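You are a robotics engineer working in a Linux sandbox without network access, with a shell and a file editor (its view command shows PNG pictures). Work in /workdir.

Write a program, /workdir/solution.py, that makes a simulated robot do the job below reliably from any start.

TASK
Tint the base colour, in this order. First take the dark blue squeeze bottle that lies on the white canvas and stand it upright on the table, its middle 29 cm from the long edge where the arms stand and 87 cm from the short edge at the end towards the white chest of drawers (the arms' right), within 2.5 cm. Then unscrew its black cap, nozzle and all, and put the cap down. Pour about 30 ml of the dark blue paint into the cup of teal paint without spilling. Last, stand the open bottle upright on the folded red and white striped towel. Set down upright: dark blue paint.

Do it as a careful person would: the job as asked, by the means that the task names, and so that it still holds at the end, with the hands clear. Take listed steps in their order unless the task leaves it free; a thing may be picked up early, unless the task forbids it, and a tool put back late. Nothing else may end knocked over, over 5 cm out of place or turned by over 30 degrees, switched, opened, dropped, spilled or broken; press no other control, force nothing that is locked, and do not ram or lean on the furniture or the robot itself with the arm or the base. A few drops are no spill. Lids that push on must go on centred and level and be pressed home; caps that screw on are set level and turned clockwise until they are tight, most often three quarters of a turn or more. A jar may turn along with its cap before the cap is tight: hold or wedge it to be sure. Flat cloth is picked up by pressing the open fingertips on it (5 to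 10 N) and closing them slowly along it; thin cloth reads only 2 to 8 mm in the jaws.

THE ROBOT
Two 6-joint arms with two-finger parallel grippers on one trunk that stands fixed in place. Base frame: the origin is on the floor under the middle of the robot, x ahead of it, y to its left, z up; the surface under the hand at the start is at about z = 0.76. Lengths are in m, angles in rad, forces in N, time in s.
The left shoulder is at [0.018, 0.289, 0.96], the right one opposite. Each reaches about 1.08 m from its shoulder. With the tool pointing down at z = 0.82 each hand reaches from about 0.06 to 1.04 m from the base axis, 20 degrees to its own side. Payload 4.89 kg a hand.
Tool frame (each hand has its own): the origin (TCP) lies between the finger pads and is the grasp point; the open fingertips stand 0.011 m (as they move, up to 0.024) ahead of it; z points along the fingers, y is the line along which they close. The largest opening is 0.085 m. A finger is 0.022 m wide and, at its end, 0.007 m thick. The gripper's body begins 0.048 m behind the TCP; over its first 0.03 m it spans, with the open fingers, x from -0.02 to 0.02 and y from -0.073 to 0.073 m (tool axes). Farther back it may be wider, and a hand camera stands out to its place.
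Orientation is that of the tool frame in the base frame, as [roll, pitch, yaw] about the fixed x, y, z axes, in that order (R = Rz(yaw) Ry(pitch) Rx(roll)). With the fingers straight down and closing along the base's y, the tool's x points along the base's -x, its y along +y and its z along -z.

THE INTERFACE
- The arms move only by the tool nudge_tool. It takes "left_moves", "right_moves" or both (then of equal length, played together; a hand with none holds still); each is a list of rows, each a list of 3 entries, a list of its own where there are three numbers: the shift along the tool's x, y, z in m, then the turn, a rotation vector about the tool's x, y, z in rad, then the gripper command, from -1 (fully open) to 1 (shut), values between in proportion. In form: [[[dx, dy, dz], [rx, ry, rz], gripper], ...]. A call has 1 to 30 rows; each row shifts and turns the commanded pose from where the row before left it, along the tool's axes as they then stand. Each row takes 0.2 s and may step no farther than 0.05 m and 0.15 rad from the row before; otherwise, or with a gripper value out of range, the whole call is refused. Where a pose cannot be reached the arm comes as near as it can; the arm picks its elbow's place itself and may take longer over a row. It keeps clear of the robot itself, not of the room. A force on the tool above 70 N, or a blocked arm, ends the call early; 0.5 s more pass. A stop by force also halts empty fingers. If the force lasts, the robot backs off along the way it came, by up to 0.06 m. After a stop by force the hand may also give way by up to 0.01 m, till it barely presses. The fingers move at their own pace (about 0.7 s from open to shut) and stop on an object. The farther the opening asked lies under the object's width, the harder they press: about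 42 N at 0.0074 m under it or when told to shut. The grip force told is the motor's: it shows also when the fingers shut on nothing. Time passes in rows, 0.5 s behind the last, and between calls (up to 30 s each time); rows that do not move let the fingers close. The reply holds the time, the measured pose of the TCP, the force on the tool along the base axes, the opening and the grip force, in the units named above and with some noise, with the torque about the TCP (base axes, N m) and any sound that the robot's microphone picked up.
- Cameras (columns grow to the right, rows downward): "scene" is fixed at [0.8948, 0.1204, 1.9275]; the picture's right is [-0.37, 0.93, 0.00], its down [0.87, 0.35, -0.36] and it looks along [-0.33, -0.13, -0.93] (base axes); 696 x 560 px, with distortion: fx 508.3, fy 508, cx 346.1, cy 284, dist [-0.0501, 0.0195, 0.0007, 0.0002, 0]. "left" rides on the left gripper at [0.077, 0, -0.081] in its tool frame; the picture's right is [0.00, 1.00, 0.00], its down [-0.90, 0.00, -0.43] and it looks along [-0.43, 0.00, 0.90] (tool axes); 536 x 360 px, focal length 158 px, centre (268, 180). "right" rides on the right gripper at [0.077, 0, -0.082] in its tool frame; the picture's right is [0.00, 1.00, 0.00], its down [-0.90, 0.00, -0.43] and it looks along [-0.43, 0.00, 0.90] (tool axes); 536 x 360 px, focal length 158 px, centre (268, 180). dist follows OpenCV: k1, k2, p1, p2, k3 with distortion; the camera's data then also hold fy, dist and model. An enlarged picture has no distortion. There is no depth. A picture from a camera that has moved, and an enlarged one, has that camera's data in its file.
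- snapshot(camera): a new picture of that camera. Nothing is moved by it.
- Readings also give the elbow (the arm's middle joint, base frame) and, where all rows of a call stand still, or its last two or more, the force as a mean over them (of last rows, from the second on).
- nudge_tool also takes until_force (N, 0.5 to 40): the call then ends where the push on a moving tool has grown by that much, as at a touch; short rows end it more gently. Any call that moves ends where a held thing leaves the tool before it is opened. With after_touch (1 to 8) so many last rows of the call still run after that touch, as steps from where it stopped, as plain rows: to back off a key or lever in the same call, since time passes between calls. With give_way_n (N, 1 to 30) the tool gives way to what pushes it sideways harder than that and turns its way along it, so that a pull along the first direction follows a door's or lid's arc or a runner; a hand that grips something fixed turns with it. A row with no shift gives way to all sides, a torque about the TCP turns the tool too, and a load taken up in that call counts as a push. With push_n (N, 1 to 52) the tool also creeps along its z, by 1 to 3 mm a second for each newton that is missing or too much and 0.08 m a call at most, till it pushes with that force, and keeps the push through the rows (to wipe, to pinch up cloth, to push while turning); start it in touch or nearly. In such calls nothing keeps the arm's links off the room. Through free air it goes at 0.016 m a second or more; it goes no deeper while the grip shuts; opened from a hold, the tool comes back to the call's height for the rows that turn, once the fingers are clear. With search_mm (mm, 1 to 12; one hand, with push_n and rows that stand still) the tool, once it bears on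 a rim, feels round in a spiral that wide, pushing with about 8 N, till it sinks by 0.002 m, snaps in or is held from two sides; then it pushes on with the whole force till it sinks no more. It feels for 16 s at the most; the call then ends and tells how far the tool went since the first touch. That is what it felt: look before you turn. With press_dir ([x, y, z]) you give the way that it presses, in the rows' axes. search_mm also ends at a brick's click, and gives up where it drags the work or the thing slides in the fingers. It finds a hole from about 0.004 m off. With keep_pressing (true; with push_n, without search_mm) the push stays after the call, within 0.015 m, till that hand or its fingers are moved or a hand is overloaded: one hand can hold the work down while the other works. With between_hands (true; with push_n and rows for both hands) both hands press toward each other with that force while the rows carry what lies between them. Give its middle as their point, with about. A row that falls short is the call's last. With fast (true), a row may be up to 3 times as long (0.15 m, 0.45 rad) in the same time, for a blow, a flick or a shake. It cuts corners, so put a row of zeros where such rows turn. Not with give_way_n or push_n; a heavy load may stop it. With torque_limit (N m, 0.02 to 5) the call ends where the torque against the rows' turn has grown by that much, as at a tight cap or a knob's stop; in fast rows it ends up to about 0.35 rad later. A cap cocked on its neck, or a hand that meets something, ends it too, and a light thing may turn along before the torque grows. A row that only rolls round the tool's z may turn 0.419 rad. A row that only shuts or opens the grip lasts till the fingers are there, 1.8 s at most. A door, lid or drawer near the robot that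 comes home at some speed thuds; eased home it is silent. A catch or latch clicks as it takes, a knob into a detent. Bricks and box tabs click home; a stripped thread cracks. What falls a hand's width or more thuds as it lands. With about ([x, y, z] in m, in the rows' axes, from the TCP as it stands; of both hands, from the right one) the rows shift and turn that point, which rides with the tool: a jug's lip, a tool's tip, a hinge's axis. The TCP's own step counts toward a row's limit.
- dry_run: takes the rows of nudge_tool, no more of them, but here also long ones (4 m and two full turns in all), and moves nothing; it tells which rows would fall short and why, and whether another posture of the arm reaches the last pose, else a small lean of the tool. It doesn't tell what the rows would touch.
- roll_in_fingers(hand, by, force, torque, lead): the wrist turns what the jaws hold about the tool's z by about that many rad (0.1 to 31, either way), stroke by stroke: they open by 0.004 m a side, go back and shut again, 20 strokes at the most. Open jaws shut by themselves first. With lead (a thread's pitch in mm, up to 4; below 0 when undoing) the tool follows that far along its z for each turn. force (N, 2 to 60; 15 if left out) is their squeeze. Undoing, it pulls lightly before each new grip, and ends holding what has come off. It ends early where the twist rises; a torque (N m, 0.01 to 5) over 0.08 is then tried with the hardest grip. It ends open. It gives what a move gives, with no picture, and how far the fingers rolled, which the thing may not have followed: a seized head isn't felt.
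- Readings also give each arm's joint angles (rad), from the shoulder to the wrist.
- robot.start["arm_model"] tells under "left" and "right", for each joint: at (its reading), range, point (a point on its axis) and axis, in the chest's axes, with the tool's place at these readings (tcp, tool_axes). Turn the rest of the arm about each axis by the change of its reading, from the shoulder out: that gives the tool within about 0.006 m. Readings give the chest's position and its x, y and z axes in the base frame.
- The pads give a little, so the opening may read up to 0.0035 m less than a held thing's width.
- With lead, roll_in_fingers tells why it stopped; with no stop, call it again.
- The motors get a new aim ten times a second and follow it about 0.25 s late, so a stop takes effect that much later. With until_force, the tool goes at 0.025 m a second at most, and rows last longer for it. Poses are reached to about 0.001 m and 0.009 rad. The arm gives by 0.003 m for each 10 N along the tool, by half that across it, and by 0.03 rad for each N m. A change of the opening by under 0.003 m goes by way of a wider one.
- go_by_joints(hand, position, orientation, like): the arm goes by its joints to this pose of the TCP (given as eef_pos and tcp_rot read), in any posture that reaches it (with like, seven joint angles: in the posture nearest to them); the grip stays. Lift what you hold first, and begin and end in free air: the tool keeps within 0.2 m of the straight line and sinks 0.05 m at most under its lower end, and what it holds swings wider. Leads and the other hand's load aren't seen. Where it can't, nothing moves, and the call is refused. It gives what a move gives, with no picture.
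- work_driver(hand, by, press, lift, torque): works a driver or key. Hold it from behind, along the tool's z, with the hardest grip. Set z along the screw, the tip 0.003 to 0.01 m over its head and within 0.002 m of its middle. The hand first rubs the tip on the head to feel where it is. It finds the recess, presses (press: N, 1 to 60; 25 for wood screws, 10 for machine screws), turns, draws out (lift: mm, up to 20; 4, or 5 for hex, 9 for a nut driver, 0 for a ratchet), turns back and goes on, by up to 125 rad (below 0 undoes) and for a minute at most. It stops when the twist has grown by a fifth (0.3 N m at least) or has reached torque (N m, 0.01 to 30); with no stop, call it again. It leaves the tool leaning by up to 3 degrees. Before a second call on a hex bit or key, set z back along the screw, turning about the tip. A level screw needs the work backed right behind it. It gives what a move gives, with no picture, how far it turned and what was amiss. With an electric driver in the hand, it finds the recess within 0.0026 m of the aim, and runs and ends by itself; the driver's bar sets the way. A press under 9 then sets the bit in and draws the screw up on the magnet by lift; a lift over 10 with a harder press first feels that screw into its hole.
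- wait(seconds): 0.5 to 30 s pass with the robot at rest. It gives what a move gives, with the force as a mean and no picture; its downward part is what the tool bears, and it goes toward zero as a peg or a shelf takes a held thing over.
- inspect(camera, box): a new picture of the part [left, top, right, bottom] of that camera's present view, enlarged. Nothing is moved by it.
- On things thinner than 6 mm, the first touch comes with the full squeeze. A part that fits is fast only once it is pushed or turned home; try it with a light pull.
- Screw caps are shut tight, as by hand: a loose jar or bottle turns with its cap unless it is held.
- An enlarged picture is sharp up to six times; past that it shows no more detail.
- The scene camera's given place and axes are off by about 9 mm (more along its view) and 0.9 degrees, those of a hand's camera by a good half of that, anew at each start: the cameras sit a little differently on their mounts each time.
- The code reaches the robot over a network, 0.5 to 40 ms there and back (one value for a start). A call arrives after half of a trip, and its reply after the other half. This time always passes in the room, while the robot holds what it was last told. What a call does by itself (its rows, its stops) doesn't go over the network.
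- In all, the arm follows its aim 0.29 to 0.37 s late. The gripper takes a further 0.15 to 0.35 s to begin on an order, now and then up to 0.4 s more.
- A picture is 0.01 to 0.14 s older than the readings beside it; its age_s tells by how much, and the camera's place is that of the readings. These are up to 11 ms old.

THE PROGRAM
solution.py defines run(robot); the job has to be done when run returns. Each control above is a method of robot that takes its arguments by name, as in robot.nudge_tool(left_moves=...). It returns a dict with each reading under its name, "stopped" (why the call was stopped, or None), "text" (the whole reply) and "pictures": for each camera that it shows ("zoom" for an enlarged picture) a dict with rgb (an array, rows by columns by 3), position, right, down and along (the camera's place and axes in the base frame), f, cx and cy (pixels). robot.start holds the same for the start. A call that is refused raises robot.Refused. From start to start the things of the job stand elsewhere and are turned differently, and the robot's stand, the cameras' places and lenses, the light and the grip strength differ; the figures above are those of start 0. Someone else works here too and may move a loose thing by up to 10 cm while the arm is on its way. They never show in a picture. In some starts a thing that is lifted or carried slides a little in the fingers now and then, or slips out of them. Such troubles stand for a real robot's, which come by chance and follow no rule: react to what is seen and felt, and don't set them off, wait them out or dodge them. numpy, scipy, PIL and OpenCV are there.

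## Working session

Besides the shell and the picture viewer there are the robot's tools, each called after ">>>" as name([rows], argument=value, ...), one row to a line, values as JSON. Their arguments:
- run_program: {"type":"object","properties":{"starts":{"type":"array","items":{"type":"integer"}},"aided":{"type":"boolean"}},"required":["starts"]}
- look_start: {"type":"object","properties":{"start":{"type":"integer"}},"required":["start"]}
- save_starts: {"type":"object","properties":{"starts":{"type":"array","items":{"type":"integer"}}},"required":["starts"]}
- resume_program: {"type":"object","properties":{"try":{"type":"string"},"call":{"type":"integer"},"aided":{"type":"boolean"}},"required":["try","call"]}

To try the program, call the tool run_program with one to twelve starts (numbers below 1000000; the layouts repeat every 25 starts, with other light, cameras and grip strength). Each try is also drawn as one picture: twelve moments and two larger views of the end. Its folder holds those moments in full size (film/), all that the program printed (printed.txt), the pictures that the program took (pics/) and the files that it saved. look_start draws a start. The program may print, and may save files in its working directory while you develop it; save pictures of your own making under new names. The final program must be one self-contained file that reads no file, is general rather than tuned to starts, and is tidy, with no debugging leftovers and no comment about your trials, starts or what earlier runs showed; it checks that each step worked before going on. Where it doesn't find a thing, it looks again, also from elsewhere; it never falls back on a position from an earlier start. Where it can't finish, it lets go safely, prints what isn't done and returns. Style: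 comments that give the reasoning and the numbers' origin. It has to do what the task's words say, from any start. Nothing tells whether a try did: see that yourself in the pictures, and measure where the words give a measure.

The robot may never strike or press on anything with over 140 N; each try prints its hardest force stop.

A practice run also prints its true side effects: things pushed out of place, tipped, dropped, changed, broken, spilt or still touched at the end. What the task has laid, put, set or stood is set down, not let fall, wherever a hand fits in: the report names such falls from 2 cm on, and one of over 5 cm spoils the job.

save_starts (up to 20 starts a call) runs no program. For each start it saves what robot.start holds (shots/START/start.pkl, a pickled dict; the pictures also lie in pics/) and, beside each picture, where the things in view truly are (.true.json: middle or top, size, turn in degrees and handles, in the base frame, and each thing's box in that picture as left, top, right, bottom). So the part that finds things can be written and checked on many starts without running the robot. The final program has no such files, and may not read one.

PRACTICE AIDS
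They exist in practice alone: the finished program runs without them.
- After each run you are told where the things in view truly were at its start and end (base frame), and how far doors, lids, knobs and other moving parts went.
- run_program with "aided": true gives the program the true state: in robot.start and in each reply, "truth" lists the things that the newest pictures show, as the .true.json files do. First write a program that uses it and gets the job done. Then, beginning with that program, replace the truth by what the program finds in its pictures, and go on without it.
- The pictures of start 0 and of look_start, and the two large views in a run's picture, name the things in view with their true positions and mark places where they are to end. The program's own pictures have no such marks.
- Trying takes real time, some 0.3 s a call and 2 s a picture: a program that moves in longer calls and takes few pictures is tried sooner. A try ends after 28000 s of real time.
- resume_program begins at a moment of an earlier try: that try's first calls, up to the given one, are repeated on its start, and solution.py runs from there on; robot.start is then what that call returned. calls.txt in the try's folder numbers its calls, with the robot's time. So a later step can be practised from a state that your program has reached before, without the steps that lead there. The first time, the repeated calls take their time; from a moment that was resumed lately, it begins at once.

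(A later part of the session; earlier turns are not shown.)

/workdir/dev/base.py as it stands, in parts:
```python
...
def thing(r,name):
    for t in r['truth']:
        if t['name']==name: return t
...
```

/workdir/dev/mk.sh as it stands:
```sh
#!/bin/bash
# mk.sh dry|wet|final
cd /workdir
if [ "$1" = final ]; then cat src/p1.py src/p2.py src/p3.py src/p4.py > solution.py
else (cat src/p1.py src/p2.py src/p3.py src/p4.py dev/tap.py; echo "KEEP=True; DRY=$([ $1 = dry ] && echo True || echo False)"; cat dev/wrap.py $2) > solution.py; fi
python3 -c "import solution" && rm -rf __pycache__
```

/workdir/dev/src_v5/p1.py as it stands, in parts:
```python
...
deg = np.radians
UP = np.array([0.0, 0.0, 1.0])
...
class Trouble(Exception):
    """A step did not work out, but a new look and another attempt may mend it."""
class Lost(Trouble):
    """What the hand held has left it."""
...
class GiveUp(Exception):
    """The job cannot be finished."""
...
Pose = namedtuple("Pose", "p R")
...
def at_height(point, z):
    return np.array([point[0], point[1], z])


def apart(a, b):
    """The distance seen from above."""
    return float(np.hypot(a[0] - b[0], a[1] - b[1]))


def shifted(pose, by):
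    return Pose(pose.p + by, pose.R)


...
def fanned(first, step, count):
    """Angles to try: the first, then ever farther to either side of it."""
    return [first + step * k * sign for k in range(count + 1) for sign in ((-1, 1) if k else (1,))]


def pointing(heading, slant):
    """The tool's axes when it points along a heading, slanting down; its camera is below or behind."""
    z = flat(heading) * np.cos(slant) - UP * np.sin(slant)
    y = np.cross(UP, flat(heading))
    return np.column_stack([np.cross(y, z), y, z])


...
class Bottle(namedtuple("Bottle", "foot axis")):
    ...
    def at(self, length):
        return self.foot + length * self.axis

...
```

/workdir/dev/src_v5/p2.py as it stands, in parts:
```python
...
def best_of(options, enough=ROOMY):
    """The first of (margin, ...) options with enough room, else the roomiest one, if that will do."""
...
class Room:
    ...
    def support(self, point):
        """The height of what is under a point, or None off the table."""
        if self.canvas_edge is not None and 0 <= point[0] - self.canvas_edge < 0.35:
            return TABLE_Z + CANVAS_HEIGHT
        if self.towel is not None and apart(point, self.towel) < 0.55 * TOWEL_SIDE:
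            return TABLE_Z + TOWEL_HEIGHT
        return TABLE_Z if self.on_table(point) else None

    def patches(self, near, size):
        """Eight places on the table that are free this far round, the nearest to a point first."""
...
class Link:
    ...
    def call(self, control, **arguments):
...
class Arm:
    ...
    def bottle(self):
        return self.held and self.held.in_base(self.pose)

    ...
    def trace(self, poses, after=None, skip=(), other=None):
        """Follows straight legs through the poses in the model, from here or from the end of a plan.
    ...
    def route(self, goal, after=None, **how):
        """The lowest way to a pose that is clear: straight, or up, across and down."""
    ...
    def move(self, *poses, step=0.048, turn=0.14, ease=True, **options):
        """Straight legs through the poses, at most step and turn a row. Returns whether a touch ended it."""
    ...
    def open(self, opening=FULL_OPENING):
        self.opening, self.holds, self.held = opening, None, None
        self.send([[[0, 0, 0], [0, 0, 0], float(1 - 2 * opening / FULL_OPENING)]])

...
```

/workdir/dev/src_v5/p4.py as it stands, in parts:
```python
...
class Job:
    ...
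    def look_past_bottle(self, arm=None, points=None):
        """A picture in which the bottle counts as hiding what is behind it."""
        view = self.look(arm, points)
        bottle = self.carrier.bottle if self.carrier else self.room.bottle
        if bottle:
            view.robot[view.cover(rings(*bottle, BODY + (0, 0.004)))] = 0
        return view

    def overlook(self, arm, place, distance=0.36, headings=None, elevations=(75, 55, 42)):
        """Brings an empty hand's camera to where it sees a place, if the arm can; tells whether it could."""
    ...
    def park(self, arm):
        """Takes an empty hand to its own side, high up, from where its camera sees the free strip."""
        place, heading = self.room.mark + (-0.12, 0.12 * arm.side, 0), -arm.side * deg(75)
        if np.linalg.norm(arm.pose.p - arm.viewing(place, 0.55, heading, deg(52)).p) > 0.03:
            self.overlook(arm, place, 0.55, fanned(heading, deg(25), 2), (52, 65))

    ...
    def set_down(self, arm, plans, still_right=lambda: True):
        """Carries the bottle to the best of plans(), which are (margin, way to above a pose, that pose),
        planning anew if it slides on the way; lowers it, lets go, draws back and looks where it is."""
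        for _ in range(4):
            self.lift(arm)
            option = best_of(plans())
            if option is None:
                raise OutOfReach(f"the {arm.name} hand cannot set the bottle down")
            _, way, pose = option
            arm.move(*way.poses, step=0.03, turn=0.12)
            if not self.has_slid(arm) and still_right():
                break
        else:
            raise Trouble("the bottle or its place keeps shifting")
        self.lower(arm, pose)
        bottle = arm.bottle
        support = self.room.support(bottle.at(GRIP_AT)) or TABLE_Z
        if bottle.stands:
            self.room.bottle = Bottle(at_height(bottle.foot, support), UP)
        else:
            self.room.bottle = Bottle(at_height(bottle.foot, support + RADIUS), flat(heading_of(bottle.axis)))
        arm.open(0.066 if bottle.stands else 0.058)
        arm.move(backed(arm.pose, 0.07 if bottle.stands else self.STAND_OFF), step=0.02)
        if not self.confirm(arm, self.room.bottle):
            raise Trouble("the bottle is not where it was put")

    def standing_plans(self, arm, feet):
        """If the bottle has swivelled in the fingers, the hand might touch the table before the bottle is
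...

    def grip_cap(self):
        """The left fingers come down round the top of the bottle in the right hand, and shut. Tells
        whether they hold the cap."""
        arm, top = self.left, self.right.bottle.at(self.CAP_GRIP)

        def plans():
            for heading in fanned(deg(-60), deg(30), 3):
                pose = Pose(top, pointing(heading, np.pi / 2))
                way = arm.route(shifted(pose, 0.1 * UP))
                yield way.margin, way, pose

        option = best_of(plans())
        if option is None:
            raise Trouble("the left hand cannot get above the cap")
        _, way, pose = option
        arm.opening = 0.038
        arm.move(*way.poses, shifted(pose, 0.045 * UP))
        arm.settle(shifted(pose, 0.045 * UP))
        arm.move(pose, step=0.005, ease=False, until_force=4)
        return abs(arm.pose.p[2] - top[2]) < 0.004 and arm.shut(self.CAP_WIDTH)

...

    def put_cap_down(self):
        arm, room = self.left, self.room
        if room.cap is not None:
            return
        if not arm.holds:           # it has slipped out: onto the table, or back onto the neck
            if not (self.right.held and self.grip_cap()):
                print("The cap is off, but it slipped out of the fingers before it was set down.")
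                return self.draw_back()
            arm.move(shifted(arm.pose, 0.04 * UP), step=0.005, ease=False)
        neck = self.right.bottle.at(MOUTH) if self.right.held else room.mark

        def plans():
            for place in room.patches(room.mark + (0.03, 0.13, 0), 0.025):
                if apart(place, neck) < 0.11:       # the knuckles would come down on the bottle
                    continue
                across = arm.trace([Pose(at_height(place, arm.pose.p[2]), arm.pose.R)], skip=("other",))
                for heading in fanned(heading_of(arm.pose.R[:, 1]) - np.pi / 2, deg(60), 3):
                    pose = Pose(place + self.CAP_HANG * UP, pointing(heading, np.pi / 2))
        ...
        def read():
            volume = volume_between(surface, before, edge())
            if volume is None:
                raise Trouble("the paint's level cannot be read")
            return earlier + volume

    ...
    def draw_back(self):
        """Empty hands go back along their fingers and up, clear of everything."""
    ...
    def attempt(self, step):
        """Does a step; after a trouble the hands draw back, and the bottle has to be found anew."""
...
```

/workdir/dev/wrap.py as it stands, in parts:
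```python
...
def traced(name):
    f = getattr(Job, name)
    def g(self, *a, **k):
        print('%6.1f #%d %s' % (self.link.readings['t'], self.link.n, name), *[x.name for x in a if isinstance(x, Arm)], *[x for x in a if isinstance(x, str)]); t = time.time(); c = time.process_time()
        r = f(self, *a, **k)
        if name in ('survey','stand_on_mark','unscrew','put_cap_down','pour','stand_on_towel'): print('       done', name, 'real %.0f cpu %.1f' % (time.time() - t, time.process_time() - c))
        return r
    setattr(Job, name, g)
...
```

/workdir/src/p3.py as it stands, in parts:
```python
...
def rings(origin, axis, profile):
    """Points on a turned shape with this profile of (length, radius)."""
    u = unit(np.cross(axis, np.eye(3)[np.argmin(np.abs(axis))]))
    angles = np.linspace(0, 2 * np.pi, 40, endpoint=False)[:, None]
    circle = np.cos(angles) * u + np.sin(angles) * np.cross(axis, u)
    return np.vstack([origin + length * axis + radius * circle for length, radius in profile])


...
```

```bash
cd /workdir; python3 - <<'EOF'
p='src/p4.py'; s=open(p).read()
a=s.index('    def grip_cap(self):'); b=s.index('        option = best_of(plans())\n        if option is None:\n            raise Trouble("the left hand cannot get above the cap")')
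s=s[:a]+'''    def grip_cap(self, fallen=None):
        """The left fingers come down round the cap and shut; tells whether they hold it. The cap is on the
        bottle in the right hand, or else where find_cap saw it; the fingers then close across its axis."""
        arm = self.left
        if fallen:
            place, axis = fallen
            top = at_height(place, self.room.support(place) + self.CAP_HANG + 0.002)
            headings = [heading + half for heading in fanned(axis, deg(15), 2) for half in (0, np.pi)]
        else:
            top, headings = self.right.bottle.at(self.CAP_GRIP), fanned(deg(-60), deg(30), 3)

        def plans():
            for heading in headings:
                pose = Pose(top, pointing(heading, np.pi / 2))
                way = arm.route(shifted(pose, 0.1 * UP))
                yield arm.trace([pose], way, skip=("fingers", "other")).margin, way, pose

'''+s[b:]
old=s[s.index('    def put_cap_down(self):'):s.index('            arm.move(shifted(arm.pose, 0.04 * UP), step=0.005, ease=False)\n        neck')]
new='''    def pick_up_cap(self):
        """Takes a fallen cap off the table. The bottle is first stood farther off, because it and its hand
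        hide the places where the cap lands, and are in the way there."""
        arm, holder, room = self.left, self.right, self.room

        def seen(place, distance, size):
            return (self.overlook(arm, place, distance, elevations=(88, 75, 60))
                    and find_cap(self.look_past_bottle(arm, rings(place, UP, [(0.0, size)])), room))

        if holder.held:
            self.draw_back()
            self.park(arm)
            self.set_down(holder, lambda: self.standing_plans(holder, room.patches(room.mark - (0.03, 0.27, 0), 0.03)))
        for x, y in product((-0.03, -0.18), (0.12, -0.08, 0.32)):
            fallen = seen(room.mark + (x, y, 0), 0.35, 0.14)
            fallen = fallen and seen(fallen[0], 0.25, 0.06)         # a close look has to bear it out
            if fallen:
                room.cap = fallen[0]
                if not self.grip_cap(fallen):
                    raise Trouble("the fingers missed the cap")
                room.cap = None
                return
        raise GiveUp("it is not to be seen")

    def put_cap_down(self):
        arm, room = self.left, self.room
        if room.cap is not None:
            return
        if not arm.holds:           # it has slipped out: back onto the neck, or onto the table
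            try:
                if not (self.right.held and self.grip_cap()):
                    self.attempt(self.pick_up_cap)
            except GiveUp as reason:        # the other steps can still be done
                print(f"Not done: the cap slipped out and is not put down, because {reason}.")
                return self.draw_back()
'''
s=s.replace(old,new)
open(p,'w').write(s)
EOF
cat > dev/x3.py <<'EOF'

# fake cap slips: the left fingers open at some moment of the cap's way
_pcd = Job.put_cap_down; _fc = find_cap; STATE = {}
def find_cap(view, room):
    r = _fc(view, room); t = thing(JOB.link.truth, 'dark blue paint bottle cap'); print('       cap#%d' % JOB.link.n, r and (r[0][:2].round(3), round(np.degrees(r[1]))), t and (t['centre'], t.get('yaw') + 90, t.get('tilt'))); return r
def pcd(self):
    if not STATE:
        arm = self.left; mode = STATE['mode'] = MODES[min(MODES, key=lambda k: apart(k, self.room.cup))]
        print('FAKE slip mode', mode)
        if mode == 0: arm.move(shifted(arm.pose, -0.02 * UP))
        if mode == 1: arm.move(shifted(arm.pose, (0.01, 0.03, 0)))
        if mode == 2: arm.move(shifted(arm.pose, (0.02, 0.09, 0)))
        if mode == 3: arm.move(shifted(arm.pose, (0.02, 0.12, 0))); arm.move(shifted(arm.pose, (0, 0, -0.08)))
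        if mode == 4: arm.move(Pose(at_height(self.room.towel, arm.pose.p[2]), arm.pose.R)); arm.move(shifted(arm.pose, (0, 0, -0.05)))
        if mode == 5: arm.move(shifted(arm.pose, (-0.012, 0.008, 0)))
        arm.open(0.04); self.link.call('wait', seconds=1.5); raise Lost('fake')
    return _pcd(self)
Job.put_cap_down = pcd; traced('pick_up_cap'); traced('grip_cap')
MODES = {(0.518, -0.316): 1, (0.411, -0.346): 2, (0.484, -0.193): 5, (0.633, -0.163): 2, (0.498, -0.357): 0, (0.61, -0.258): 4, (0.659, -0.468): 1, (0.555, -0.418): 5}
EOF
dev/mk.sh dry dev/x3.py; awk 'length>120' src/*.py
```

```text
(no output)
```

>>> run_program(starts=[512,513,514,515,516,518,522,523], aided=true)

```text
start 512: the program ran to its end; ended at 270 s after 154 calls; force stops 0; side effects: none; picture: runs/034_start512/film.png
truly, at the start (base frame, m): dark blue paint bottle middle [0.876, -0.041, 0.87], turned -92.0 degrees; table middle top [0.705, 0.05, 0.76], turned -90.0 degrees; paint cup middle [0.518, -0.316, 0.816], turned 44.0 degrees; folded tea towel middle [0.569, 0.252, 0.768], turned 83.0 degrees; stand cup middle [0.837, -0.375, 0.786], turned -10.0 degrees; teal paint bottle middle [0.874, 0.142, 0.87], turned -91.0 degrees; gold paint bottle middle [0.873, 0.097, 0.87], turned -91.0 degrees
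truly, at the end (base frame, m): dark blue paint bottle middle [0.568, 0.249, 0.837], turned -169.0 degrees; table middle top [0.705, 0.05, 0.76], turned -90.0 degrees; paint cup middle [0.518, -0.316, 0.816], turned 44.0 degrees; folded tea towel middle [0.569, 0.252, 0.768], turned 83.0 degrees; dark blue paint bottle nozzle middle [0.676, 0.13, 0.768], turned to -0.0 degrees (shut 0.0, open 180.0); dark blue paint bottle cap middle [0.692, 0.125, 0.773], turned 97.0 degrees; teal paint bottle middle [0.874, 0.142, 0.87], turned -91.0 degrees; gold paint bottle middle [0.873, 0.097, 0.87], turned -91.0 degrees; cream paint bottle middle [0.874, 0.053, 0.87], turned -91.0 degrees; green paint bottle middle [0.873, 0.009, 0.87], turned -91.0 degrees; teal paint bottle cap middle [0.931, 0.141, 0.87], turned -91.0 degrees; gold paint bottle cap middle [0.93, 0.096, 0.87], turned -91.0 degrees; cream paint bottle cap middle [0.931, 0.052, 0.87], turned -91.0 degrees; teal paint bottle nozzle middle [0.949, 0.14, 0.87], turned to 0.0 degrees (shut 0.0, open 180.0); gold paint bottle nozzle middle [0.948, 0.096, 0.87], turned to 0.0 degrees (shut 0.0, open 180.0); green paint bottle cap middle [0.93, 0.008, 0.87], turned -91.0 degrees
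truly, parts that move: white paint scale tare button slides from 0 (shut) to 2 (open) mm: -0 at the start, -0 to -0 on the way, -0 at the end; teal paint bottle nozzle turns from 0 (shut) to 180 (open) degrees: 0 at the start, 0 to 0 on the way, 0 at the end; gold paint bottle nozzle turns from 0 (shut) to 180 (open) degrees: -0 at the start, -0 to -0 on the way, 0 at the end; dark blue paint bottle nozzle turns from 0 (shut) to 180 (open) degrees: 0 at the start, 0 to 0 on the way, -0 at the end; green paint bottle nozzle turns from 0 (shut) to 180 (open) degrees: 0 at the start, 0 to 0 on the way, 0 at the end; cream paint bottle nozzle turns from 0 (shut) to 180 (open) degrees: 0 at the start, 0 to 0 on the way, 0 at the end

start 513: the program ran to its end; ended at 265 s after 142 calls; force stops 0; side effects: none; picture: runs/034_start513/film.png
truly, at the start (base frame, m): dark blue paint bottle middle [0.826, 0.009, 0.87], turned -92.0 degrees; table middle top [0.655, 0.1, 0.76], turned -90.0 degrees; paint cup middle [0.411, -0.346, 0.816], turned 177.0 degrees; folded tea towel middle [0.459, 0.374, 0.768], turned -140.0 degrees; stand cup middle [0.787, -0.325, 0.786], turned -10.0 degrees; green paint bottle middle [0.823, 0.059, 0.87], turned -91.0 degrees; dark blue paint bottle cap middle [0.883, 0.008, 0.87], turned -92.0 degrees; dark blue paint bottle nozzle middle [0.901, 0.007, 0.87], turned to 0.0 degrees (shut 0.0, open 180.0); cream paint bottle middle [0.824, 0.103, 0.87], turned -91.0 degrees; green paint bottle cap middle [0.88, 0.058, 0.87], turned -91.0 degrees; green paint bottle nozzle middle [0.898, 0.057, 0.87], turned to 0.0 degrees (shut 0.0, open 180.0)
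truly, at the end (base frame, m): dark blue paint bottle middle [0.459, 0.371, 0.837], turned -32.0 degrees; table middle top [0.655, 0.1, 0.76], turned -90.0 degrees; paint cup middle [0.411, -0.346, 0.816], turned 177.0 degrees; folded tea towel middle [0.459, 0.374, 0.768], turned -140.0 degrees; dark blue paint bottle nozzle middle [0.646, 0.179, 0.785], turned to 0.0 degrees (shut 0.0, open 180.0); dark blue paint bottle cap middle [0.646, 0.179, 0.767], turned -28.0 degrees; teal paint bottle middle [0.824, 0.192, 0.87], turned -91.0 degrees; gold paint bottle middle [0.823, 0.147, 0.87], turned -91.0 degrees; cream paint bottle middle [0.824, 0.103, 0.87], turned -91.0 degrees; green paint bottle middle [0.823, 0.059, 0.87], turned -91.0 degrees; teal paint bottle cap middle [0.881, 0.191, 0.87], turned -91.0 degrees
truly, parts that move: dark blue paint bottle nozzle turns from 0 (shut) to 180 (open) degrees: 0 at the start, 0 to 0 on the way, 0 at the end; green paint bottle nozzle turns from 0 (shut) to 180 (open) degrees: 0 at the start, 0 to 0 on the way, 0 at the end; white paint scale tare button slides from 0 (shut) to 2 (open) mm: -0 at the start, -0 to -0 on the way, -0 at the end; cream paint bottle nozzle turns from 0 (shut) to 180 (open) degrees: 0 at the start, 0 to 0 on the way, 0 at the end; gold paint bottle nozzle turns from 0 (shut) to 180 (open) degrees: -0 at the start, -0 to -0 on the way, 0 at the end; teal paint bottle nozzle turns from 0 (shut) to 180 (open) degrees: 0 at the start, 0 to 0 on the way, 0 at the end

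start 514: the program ran to its end; ended at 258 s after 141 calls; force stops 0; side effects: none; picture: runs/034_start514/film.png
truly, at the start (base frame, m): dark blue paint bottle middle [0.876, 0.009, 0.87], turned -92.0 degrees; table middle top [0.705, 0.1, 0.76], turned -90.0 degrees; paint cup middle [0.484, -0.193, 0.816], turned -141.0 degrees; folded tea towel middle [0.555, 0.475, 0.768], turned -46.0 degrees; teal paint bottle middle [0.874, 0.192, 0.87], turned -91.0 degrees; stand cup middle [0.837, -0.325, 0.786], turned -10.0 degrees; gold paint bottle middle [0.873, 0.147, 0.87], turned -91.0 degrees; cream paint bottle middle [0.874, 0.103, 0.87], turned -91.0 degrees
truly, at the end (base frame, m): dark blue paint bottle middle [0.557, 0.475, 0.837], turned -146.0 degrees; table middle top [0.705, 0.1, 0.76], turned -90.0 degrees; paint cup middle [0.484, -0.193, 0.816], turned -141.0 degrees; folded tea towel middle [0.555, 0.475, 0.768], turned -46.0 degrees; dark blue paint bottle cap middle [0.695, 0.178, 0.773], turned 14.0 degrees; dark blue paint bottle nozzle middle [0.69, 0.162, 0.767], turned to 0.0 degrees (shut 0.0, open 180.0); teal paint bottle middle [0.874, 0.192, 0.87], turned -91.0 degrees; stand cup middle [0.838, 0.523, 0.786], turned -80.0 degrees; gold paint bottle middle [0.873, 0.147, 0.87], turned -91.0 degrees; cream paint bottle middle [0.874, 0.103, 0.87], turned -91.0 degrees; teal paint bottle cap middle [0.931, 0.191, 0.87], turned -91.0 degrees
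truly, parts that move: white paint scale tare button slides from 0 (shut) to 2 (open) mm: -0 at the start, -0 to -0 on the way, -0 at the end; dark blue paint bottle nozzle turns from 0 (shut) to 180 (open) degrees: 0 at the start, 0 to 0 on the way, 0 at the end; green paint bottle nozzle turns from 0 (shut) to 180 (open) degrees: 0 at the start, 0 to 0 on the way, 0 at the end; cream paint bottle nozzle turns from 0 (shut) to 180 (open) degrees: 0 at the start, 0 to 0 on the way, 0 at the end; gold paint bottle nozzle turns from 0 (shut) to 180 (open) degrees: -0 at the start, -0 to -0 on the way, 0 at the end; teal paint bottle nozzle turns from 0 (shut) to 180 (open) degrees: 0 at the start, 0 to 0 on the way, 0 at the end

start 515: the program ran to its end; ended at 272 s after 141 calls; force stops 0; side effects: none; picture: runs/034_start515/film.png
truly, at the start (base frame, m): dark blue paint bottle middle [0.926, -0.04, 0.87], turned -92.0 degrees; table middle top [0.755, 0.05, 0.76], turned -90.0 degrees; paint cup middle [0.633, -0.163, 0.816], turned -150.0 degrees; folded tea towel middle [0.68, 0.322, 0.768], turned -70.0 degrees
truly, at the end (base frame, m): dark blue paint bottle middle [0.677, 0.315, 0.837], turned -79.0 degrees; table middle top [0.755, 0.05, 0.76], turned -90.0 degrees; paint cup middle [0.633, -0.163, 0.816], turned -150.0 degrees; folded tea towel middle [0.68, 0.322, 0.768], turned -70.0 degrees; dark blue paint bottle nozzle middle [0.746, 0.136, 0.785], turned to 0.0 degrees (shut 0.0, open 180.0); dark blue paint bottle cap middle [0.746, 0.136, 0.767], turned -151.0 degrees; teal paint bottle middle [0.924, 0.142, 0.87], turned -91.0 degrees; gold paint bottle middle [0.923, 0.098, 0.87], turned -91.0 degrees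; cream paint bottle middle [0.924, 0.053, 0.87], turned -91.0 degrees; stand cup middle [0.888, 0.474, 0.786], turned -80.0 degrees; green paint bottle middle [0.923, 0.009, 0.87], turned -91.0 degrees; teal paint bottle cap middle [0.981, 0.141, 0.87], turned -91.0 degrees; gold paint bottle cap middle [0.98, 0.096, 0.87], turned -91.0 degrees; teal paint bottle nozzle middle [0.999, 0.14, 0.87], turned to 0.0 degrees (shut 0.0, open 180.0); gold paint bottle nozzle middle [0.998, 0.096, 0.87], turned to 0.0 degrees (shut 0.0, open 180.0); cream paint bottle cap middle [0.981, 0.052, 0.87], turned -91.0 degrees
truly, parts that move: white paint scale tare button slides from 0 (shut) to 2 (open) mm: -0 at the start, -0 to -0 on the way, -0 at the end; teal paint bottle nozzle turns from 0 (shut) to 180 (open) degrees: 0 at the start, 0 to 0 on the way, 0 at the end; gold paint bottle nozzle turns from 0 (shut) to 180 (open) degrees: -0 at the start, -0 to -0 on the way, 0 at the end; dark blue paint bottle nozzle turns from 0 (shut) to 180 (open) degrees: 0 at the start, 0 to 0 on the way, 0 at the end; green paint bottle nozzle turns from 0 (shut) to 180 (open) degrees: 0 at the start, 0 to 0 on the way, 0 at the end; cream paint bottle nozzle turns from 0 (shut) to 180 (open) degrees: 0 at the start, 0 to 0 on the way, 0 at the end

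start 516: the program ran to its end; ended at 220 s after 114 calls; force stops 0; side effects: none; picture: runs/034_start516/film.png
truly, at the start (base frame, m): dark blue paint bottle middle [0.876, 0.009, 0.87], turned -92.0 degrees; table middle top [0.705, 0.1, 0.76], turned -90.0 degrees; paint cup middle [0.498, -0.357, 0.816], turned -27.0 degrees; folded tea towel middle [0.627, 0.334, 0.768], turned 62.0 degrees; teal paint bottle middle [0.874, 0.192, 0.87], turned -91.0 degrees
truly, at the end (base frame, m): dark blue paint bottle middle [0.627, 0.329, 0.837], turned -104.0 degrees; table middle top [0.705, 0.1, 0.76], turned -90.0 degrees; paint cup middle [0.498, -0.357, 0.816], turned -27.0 degrees; folded tea towel middle [0.627, 0.334, 0.768], turned 62.0 degrees; dark blue paint bottle nozzle middle [0.695, 0.182, 0.785], turned to 0.0 degrees (shut 0.0, open 180.0); dark blue paint bottle cap middle [0.695, 0.182, 0.767], turned -66.0 degrees; teal paint bottle middle [0.874, 0.192, 0.87], turned -91.0 degrees; gold paint bottle middle [0.873, 0.148, 0.87], turned -91.0 degrees; cream paint bottle middle [0.874, 0.103, 0.87], turned -91.0 degrees; green paint bottle middle [0.873, 0.059, 0.87], turned -91.0 degrees; teal paint bottle cap middle [0.931, 0.191, 0.87], turned -91.0 degrees; gold paint bottle cap middle [0.93, 0.146, 0.87], turned -91.0 degrees; teal paint bottle nozzle middle [0.949, 0.19, 0.87], turned to 0.0 degrees (shut 0.0, open 180.0); cream paint bottle cap middle [0.931, 0.102, 0.87], turned -91.0 degrees; gold paint bottle nozzle middle [0.948, 0.146, 0.87], turned to 0.0 degrees (shut 0.0, open 180.0); cream paint bottle nozzle middle [0.949, 0.102, 0.87], turned to 0.0 degrees (shut 0.0, open 180.0)
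truly, parts that move: white paint scale tare button slides from 0 (shut) to 2 (open) mm: -0 at the start, -0 to -0 on the way, -0 at the end; teal paint bottle nozzle turns from 0 (shut) to 180 (open) degrees: 0 at the start, 0 to 0 on the way, 0 at the end; gold paint bottle nozzle turns from 0 (shut) to 180 (open) degrees: -0 at the start, -0 to -0 on the way, 0 at the end; dark blue paint bottle nozzle turns from 0 (shut) to 180 (open) degrees: 0 at the start, 0 to 0 on the way, 0 at the end; green paint bottle nozzle turns from 0 (shut) to 180 (open) degrees: 0 at the start, 0 to 0 on the way, 0 at the end; cream paint bottle nozzle turns from 0 (shut) to 180 (open) degrees: 0 at the start, 0 to 0 on the way, 0 at the end

start 518: the program ran to its end; ended at 271 s after 146 calls; force stops 0; side effects: none; picture: runs/034_start518/film.png
truly, at the start (base frame, m): dark blue paint bottle middle [0.926, -0.091, 0.87], turned -92.0 degrees; table middle top [0.755, 0.0, 0.76], turned -90.0 degrees; paint cup middle [0.61, -0.258, 0.816], turned -62.0 degrees; folded tea towel middle [0.532, 0.244, 0.768], turned -146.0 degrees
truly, at the end (base frame, m): dark blue paint bottle middle [0.53, 0.242, 0.837], turned -160.0 degrees; table middle top [0.755, 0.0, 0.76], turned -90.0 degrees; paint cup middle [0.61, -0.258, 0.816], turned -62.0 degrees; folded tea towel middle [0.532, 0.244, 0.768], turned -146.0 degrees; dark blue paint bottle nozzle middle [0.744, 0.08, 0.785], turned to 0.0 degrees (shut 0.0, open 180.0); dark blue paint bottle cap middle [0.744, 0.08, 0.767], turned -134.0 degrees; teal paint bottle middle [0.924, 0.092, 0.87], turned -91.0 degrees; gold paint bottle middle [0.923, 0.047, 0.87], turned -91.0 degrees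; cream paint bottle middle [0.924, 0.003, 0.87], turned -91.0 degrees; green paint bottle middle [0.923, -0.041, 0.87], turned -91.0 degrees
truly, parts that move: white paint scale tare button slides from 0 (shut) to 2 (open) mm: -0 at the start, -0 to -0 on the way, -0 at the end; dark blue paint bottle nozzle turns from 0 (shut) to 180 (open) degrees: 0 at the start, 0 to 0 on the way, 0 at the end; green paint bottle nozzle turns from 0 (shut) to 180 (open) degrees: 0 at the start, 0 to 0 on the way, 0 at the end; cream paint bottle nozzle turns from 0 (shut) to 180 (open) degrees: 0 at the start, 0 to 0 on the way, 0 at the end; gold paint bottle nozzle turns from 0 (shut) to 180 (open) degrees: -0 at the start, -0 to -0 on the way, 0 at the end; teal paint bottle nozzle turns from 0 (shut) to 180 (open) degrees: 0 at the start, 0 to 0 on the way, 0 at the end

start 522: the program ran to its end; ended at 271 s after 143 calls; force stops 0; side effects: none; picture: runs/034_start522/film.png
truly, at the start (base frame, m): dark blue paint bottle middle [0.926, -0.091, 0.87], turned -92.0 degrees; table middle top [0.755, 0.0, 0.76], turned -90.0 degrees; paint cup middle [0.659, -0.468, 0.816], turned 52.0 degrees; folded tea towel middle [0.552, 0.362, 0.768], turned -8.0 degrees
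truly, at the end (base frame, m): dark blue paint bottle middle [0.552, 0.355, 0.837], turned -27.0 degrees; table middle top [0.755, 0.0, 0.76], turned -90.0 degrees; paint cup middle [0.659, -0.468, 0.816], turned 52.0 degrees; folded tea towel middle [0.552, 0.362, 0.768], turned -8.0 degrees; dark blue paint bottle cap middle [0.746, 0.086, 0.773], turned -140.0 degrees; dark blue paint bottle nozzle middle [0.733, 0.074, 0.768], turned to 0.0 degrees (shut 0.0, open 180.0); teal paint bottle middle [0.924, 0.092, 0.87], turned -91.0 degrees; stand cup middle [0.888, 0.423, 0.786], turned -80.0 degrees; gold paint bottle middle [0.923, 0.047, 0.87], turned -91.0 degrees
truly, parts that move: white paint scale tare button slides from 0 (shut) to 2 (open) mm: -0 at the start, -0 to -0 on the way, -0 at the end; dark blue paint bottle nozzle turns from 0 (shut) to 180 (open) degrees: 0 at the start, 0 to 0 on the way, 0 at the end; green paint bottle nozzle turns from 0 (shut) to 180 (open) degrees: 0 at the start, 0 to 0 on the way, 0 at the end; cream paint bottle nozzle turns from 0 (shut) to 180 (open) degrees: 0 at the start, 0 to 0 on the way, 0 at the end; gold paint bottle nozzle turns from 0 (shut) to 180 (open) degrees: -0 at the start, -0 to -0 on the way, 0 at the end; teal paint bottle nozzle turns from 0 (shut) to 180 (open) degrees: 0 at the start, 0 to 0 on the way, 0 at the end

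start 523: the program ran to its end; ended at 268 s after 144 calls; force stops 0; side effects: none; picture: runs/034_start523/film.png
truly, at the start (base frame, m): dark blue paint bottle middle [0.926, -0.09, 0.87], turned -92.0 degrees; table middle top [0.755, 0.0, 0.76], turned -90.0 degrees; paint cup middle [0.555, -0.418, 0.816], turned 169.0 degrees; folded tea towel middle [0.667, 0.197, 0.768], turned -73.0 degrees; stand cup middle [0.888, -0.425, 0.786], turned -10.0 degrees; teal paint bottle middle [0.924, 0.092, 0.87], turned -91.0 degrees; gold paint bottle middle [0.923, 0.048, 0.87], turned -91.0 degrees
truly, at the end (base frame, m): dark blue paint bottle middle [0.67, 0.195, 0.837], turned -30.0 degrees; table middle top [0.755, 0.0, 0.76], turned -90.0 degrees; paint cup middle [0.555, -0.418, 0.816], turned 169.0 degrees; folded tea towel middle [0.667, 0.197, 0.768], turned -73.0 degrees; dark blue paint bottle cap middle [0.621, 0.021, 0.773], turned 116.0 degrees; dark blue paint bottle nozzle middle [0.607, 0.031, 0.767], turned to 0.0 degrees (shut 0.0, open 180.0); teal paint bottle middle [0.924, 0.092, 0.87], turned -91.0 degrees; gold paint bottle middle [0.923, 0.048, 0.87], turned -91.0 degrees; cream paint bottle middle [0.924, 0.003, 0.87], turned -91.0 degrees; green paint bottle middle [0.923, -0.041, 0.87], turned -91.0 degrees; teal paint bottle cap middle [0.981, 0.091, 0.87], turned -91.0 degrees; gold paint bottle cap middle [0.98, 0.046, 0.87], turned -91.0 degrees; teal paint bottle nozzle middle [0.999, 0.09, 0.87], turned to 0.0 degrees (shut 0.0, open 180.0); cream paint bottle cap middle [0.981, 0.002, 0.87], turned -91.0 degrees; gold paint bottle nozzle middle [0.998, 0.046, 0.87], turned to 0.0 degrees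 (shut 0.0, open 180.0); green paint bottle cap middle [0.98, -0.042, 0.87], turned -91.0 degrees
truly, parts that move: white paint scale tare button slides from 0 (shut) to 2 (open) mm: -0 at the start, -0 to -0 on the way, -0 at the end; teal paint bottle nozzle turns from 0 (shut) to 180 (open) degrees: 0 at the start, 0 to 0 on the way, 0 at the end; gold paint bottle nozzle turns from 0 (shut) to 180 (open) degrees: -0 at the start, -0 to -0 on the way, 0 at the end; dark blue paint bottle nozzle turns from 0 (shut) to 180 (open) degrees: 0 at the start, 0 to 0 on the way, 0 at the end; green paint bottle nozzle turns from 0 (shut) to 180 (open) degrees: 0 at the start, 0 to 0 on the way, 0 at the end; cream paint bottle nozzle turns from 0 (shut) to 180 (open) degrees: 0 at the start, 0 to 0 on the way, 0 at the end
```

```bash
cd /workdir; cp dev/solution_v5.py solution.py; for d in runs/034_*; do echo == $d; sed -n '/FAKE slip/,$p' $d/log.txt | grep "FAKE\|cap#\|Trouble\|Not done\|Stopped\|Done\|!!\|Traceback\|Error\|sound" | cut -c1-150 | head -14; done
```

```text
== runs/034_start512
FAKE slip mode 1
Trouble: fake.
       cap#108 (array([0.716, 0.088]), 180) ([0.717, 0.09, 0.773], 185.0, 108)
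       cap#110 (array([0.718, 0.09 ]), 180) ([0.717, 0.09, 0.773], 185.0, 108)
   !! #115 CAP in hand [-0.9 -0.1 20.6] [-0.9 -0.5 12. ]
   !! #119 nudge_tool t 214.3 dark blue paint bottle cap [717.  90. 773.] -> [692. 125. 773.] tilt 108 yaw 97.0 gaps 0.0447 0.0665
Done; about 30 ml were poured.
== runs/034_start513
FAKE slip mode 2
     sound#75 ['heard: thud']
Trouble: fake.
       cap#96 (array([0.639, 0.139]), 108) ([0.638, 0.139, 0.767], 63.0, 0)
       cap#98 (array([0.639, 0.139]), 117) ([0.638, 0.139, 0.767], 63.0, 0)
   !! #103 CAP in hand [-0.1 -0.2 17.7] [-0.4 -0.2 22.2]
   !! #107 nudge_tool t 199.2 dark blue paint bottle cap [638. 139. 767.] -> [646. 179. 767.] tilt 0 yaw -28.0 gaps 0.0457 0.0661
   !! #133 nudge_tool t 250.7 HOLD right [ 0. -0. -0.] -> [ 3.4  0.3 -2.4] tilt 0 yaw -33.0 gaps 0.0852 0.0433
Done; about 30 ml were poured.
== runs/034_start514
FAKE slip mode 5
     sound#73 ['heard: thud']
Trouble: fake.
       cap#94 (array([0.617, 0.125]), -108) ([0.616, 0.125, 0.773], 111.0, 109)
       cap#96 (array([0.617, 0.125]), -108) ([0.616, 0.125, 0.773], 111.0, 109)
   !! #101 CAP in hand [ 0.6  0.7 19. ] [-1.  -0.4 14. ]
   !! #105 nudge_tool t 199.6 dark blue paint bottle cap [616. 125. 773.] -> [695. 178. 773.] tilt 108 yaw 14.0 gaps 0.0446 0.0665
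Done; about 30 ml were poured.
== runs/034_start515
FAKE slip mode 2
     sound#71 ['heard: thud']
Trouble: fake.
       cap#94 (array([0.736, 0.094]), 108) ([0.738, 0.095, 0.767], -62.0, 0)
       cap#96 (array([0.737, 0.094]), 108) ([0.738, 0.095, 0.767], -62.0, 0)
   !! #105 nudge_tool t 210.6 dark blue paint bottle cap [738.  95. 767.] -> [746. 136. 767.] tilt 0 yaw -151.0 gaps 0.0453 0.0663
Done; about 30 ml were poured.
== runs/034_start516
FAKE slip mode 0
Trouble: fake.
   !! #82 CAP in hand [ 1.1 -0.2 19.4] [-6.1 -1.  13.2]
Done; about 30 ml were poured.
== runs/034_start518
FAKE slip mode 4
Trouble: fake.
       cap#93 None None
       cap#95 None None
       cap#97 None ([0.529, 0.242, 0.783], -44.0, 0)
       cap#99 (array([0.53 , 0.244]), 90) ([0.529, 0.242, 0.783], -44.0, 0)
       cap#101 (array([0.53 , 0.241]), 108) ([0.529, 0.242, 0.783], -44.0, 0)
   !! #110 nudge_tool t 213.1 dark blue paint bottle cap [529. 242. 783.] -> [744.  80. 767.] tilt 0 yaw -134.0 gaps 0.0459 0.0656
Done; about 30 ml were poured.
== runs/034_start522
FAKE slip mode 1
Trouble: fake.
       cap#94 (array([0.7  , 0.043]), -144) ([0.701, 0.042, 0.773], -6.0, 109)
       cap#96 (array([0.7  , 0.041]), -144) ([0.701, 0.042, 0.773], -6.0, 109)
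   !! #102 CAP in hand [-0.1 -0.1 18.3] [ 0.7 -0.1 13. ]
   !! #106 nudge_tool t 202.4 dark blue paint bottle cap [701.  42. 773.] -> [746.  86. 773.] tilt 108 yaw -140.0 gaps 0.0454 0.0661
   !! #124 nudge_tool t 232.6 HOLD right [0. 0. 0.] -> [-0.9  0.4  3.9] tilt -4 yaw -45.0 gaps 0.0853 0.0431
   !! #126 inspect t 232.6 HOLD right [-0.9  0.4  3.9] -> [ 1.1  0.4 -2.7] tilt -1 yaw -45.0 gaps 0.0853 0.0431
   !! #133 nudge_tool t 256.9 HOLD right [ 1.1  0.4 -2.7] -> [  2.6  -0.2 -10.9] tilt -1 yaw -27.0 gaps 0.0853 0.0431
   !! #134 nudge_tool t 257.8 HOLD right [  2.6  -0.2 -10.9] -> [  2.5  -0.  -11.3] tilt 3 yaw -27.0 gaps 0.0853 0.0431
Done; about 30 ml were poured.
== runs/034_start523
FAKE slip mode 5
     sound#71 ['heard: thud']
Trouble: fake.
   !! #84 nudge_tool t 157.7 HOLD right [ 0. -0. -0.] -> [38.9  0.3 24.6] tilt 0 yaw -17.0 gaps 0.0854 0.0434
   !! #87 nudge_tool t 164.9 HOLD right [38.9  0.3 24.6] -> [-1.3 -0.6 -2.1] tilt 0 yaw -2.0 gaps 0.0854 0.0434
       cap#95 (array([ 0.682, -0.024]), 135) ([0.679, -0.026, 0.773], 199.0, 108)
       cap#97 (array([ 0.68 , -0.026]), 144) ([0.679, -0.026, 0.773], 199.0, 108)
   !! #101 nudge_tool t 192.4 dark blue paint bottle cap [679. -26. 773.] -> [679. -25. 774.] tilt 104 yaw 109.0 gaps 0.0236 0.0655
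   !! #102 CAP in hand [-0.2  0.6 19.9] [ 1.7  0.1 13.8]
   !! #106 nudge_tool t 203.5 dark blue paint bottle cap [679. -25. 774.] -> [621.  21. 773.] tilt 108 yaw 116.0 gaps 0.0453 0.0655
   !! #132 nudge_tool t 249.1 HOLD right [-0.  0. -0.] -> [5.4 0.2 1.2] tilt 1 yaw -16.0 gaps 0.0854 0.0431
   !! #134 nudge_tool t 251.9 HOLD right [5.4 0.2 1.2] -> [-0.8  0.5  1.4] tilt -4 yaw -16.0 gaps 0.0854 0.0431
   !! #135 nudge_tool t 253.4 HOLD right [-0.8  0.5  1.4] -> [-1.9  0.3  1.3] tilt 4 yaw -30.0 gaps 0.0854 0.0431
Done; about 30 ml were poured.
```

```bash
cd /workdir; grep -n "#8[0-9]\|#9[0-2]" runs/034_start523/log.txt | cut -c1-190; dev/mk.sh final; awk 'length>120' solution.py | wc -l; python3 -m pyflakes solution.py 2>/dev/null; cp solution.py dev/solution_v6.py; cp -r src dev/src_v6; wc -l solution.py; grep -n -i "truth\|pickle\|trial\|earlier run" solution.py
```

```text
35: 155.1 #83 set_down right
36:   !! #84 nudge_tool t 157.7 HOLD right [ 0. -0. -0.] -> [38.9  0.3 24.6] tilt 0 yaw -17.0 gaps 0.0854 0.0434
37:       hold#86 slid True [39.2  0.  33.7] 31.4 true-believed [-0.4 -0.4 -1.4] tilt 2 2.0 gap 0.0434
38:   !! #87 nudge_tool t 164.9 HOLD right [38.9  0.3 24.6] -> [-1.3 -0.6 -2.1] tilt 0 yaw -2.0 gaps 0.0854 0.0434
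0
1651 solution.py
```

```bash
cd /workdir; cmp solution.py dev/solution_v6.py && echo same; wc -l solution.py; python3 -c "import ast;ast.parse(open('solution.py').read())"; ls; ls dev
```

```text
same
1651 solution.py
dev
pics
runs
shots
solution.py
src
start0
M.pkl
R.pkl
a1.py
a10.py
a2.py
a3.py
a4.py
a5.py
a6.py
a7.py
a8.py
a9.py
b1.py
b2.py
b3.py
b4.py
b5.py
base.py
c1.py
d1.py
d2.py
d3.py
d4.py
d5.py
dump.py
e1.py
e2.py
e3.py
e4.py
e5.py
e6.py
e7.py
fh.py
g1.py
g2.py
g3.py
g4.py
g5.py
idx.pkl
k1.py
k2.py
k3.py
kin.py
list.py
m0.png
m18.png
m9.png
mk.sh
mont.py
off.py
solution_v4.py
solution_v5.py
solution_v6.py
src_v1
src_v2
src_v3
src_v4
src_v5
src_v6
sum.sh
t1.py
t2.py
t3.py
t4.py
t5.py
t6.py
t7.py
tap.py
v.png
wrap.py
x1.py
x2.py
x3.py
x4.py
```

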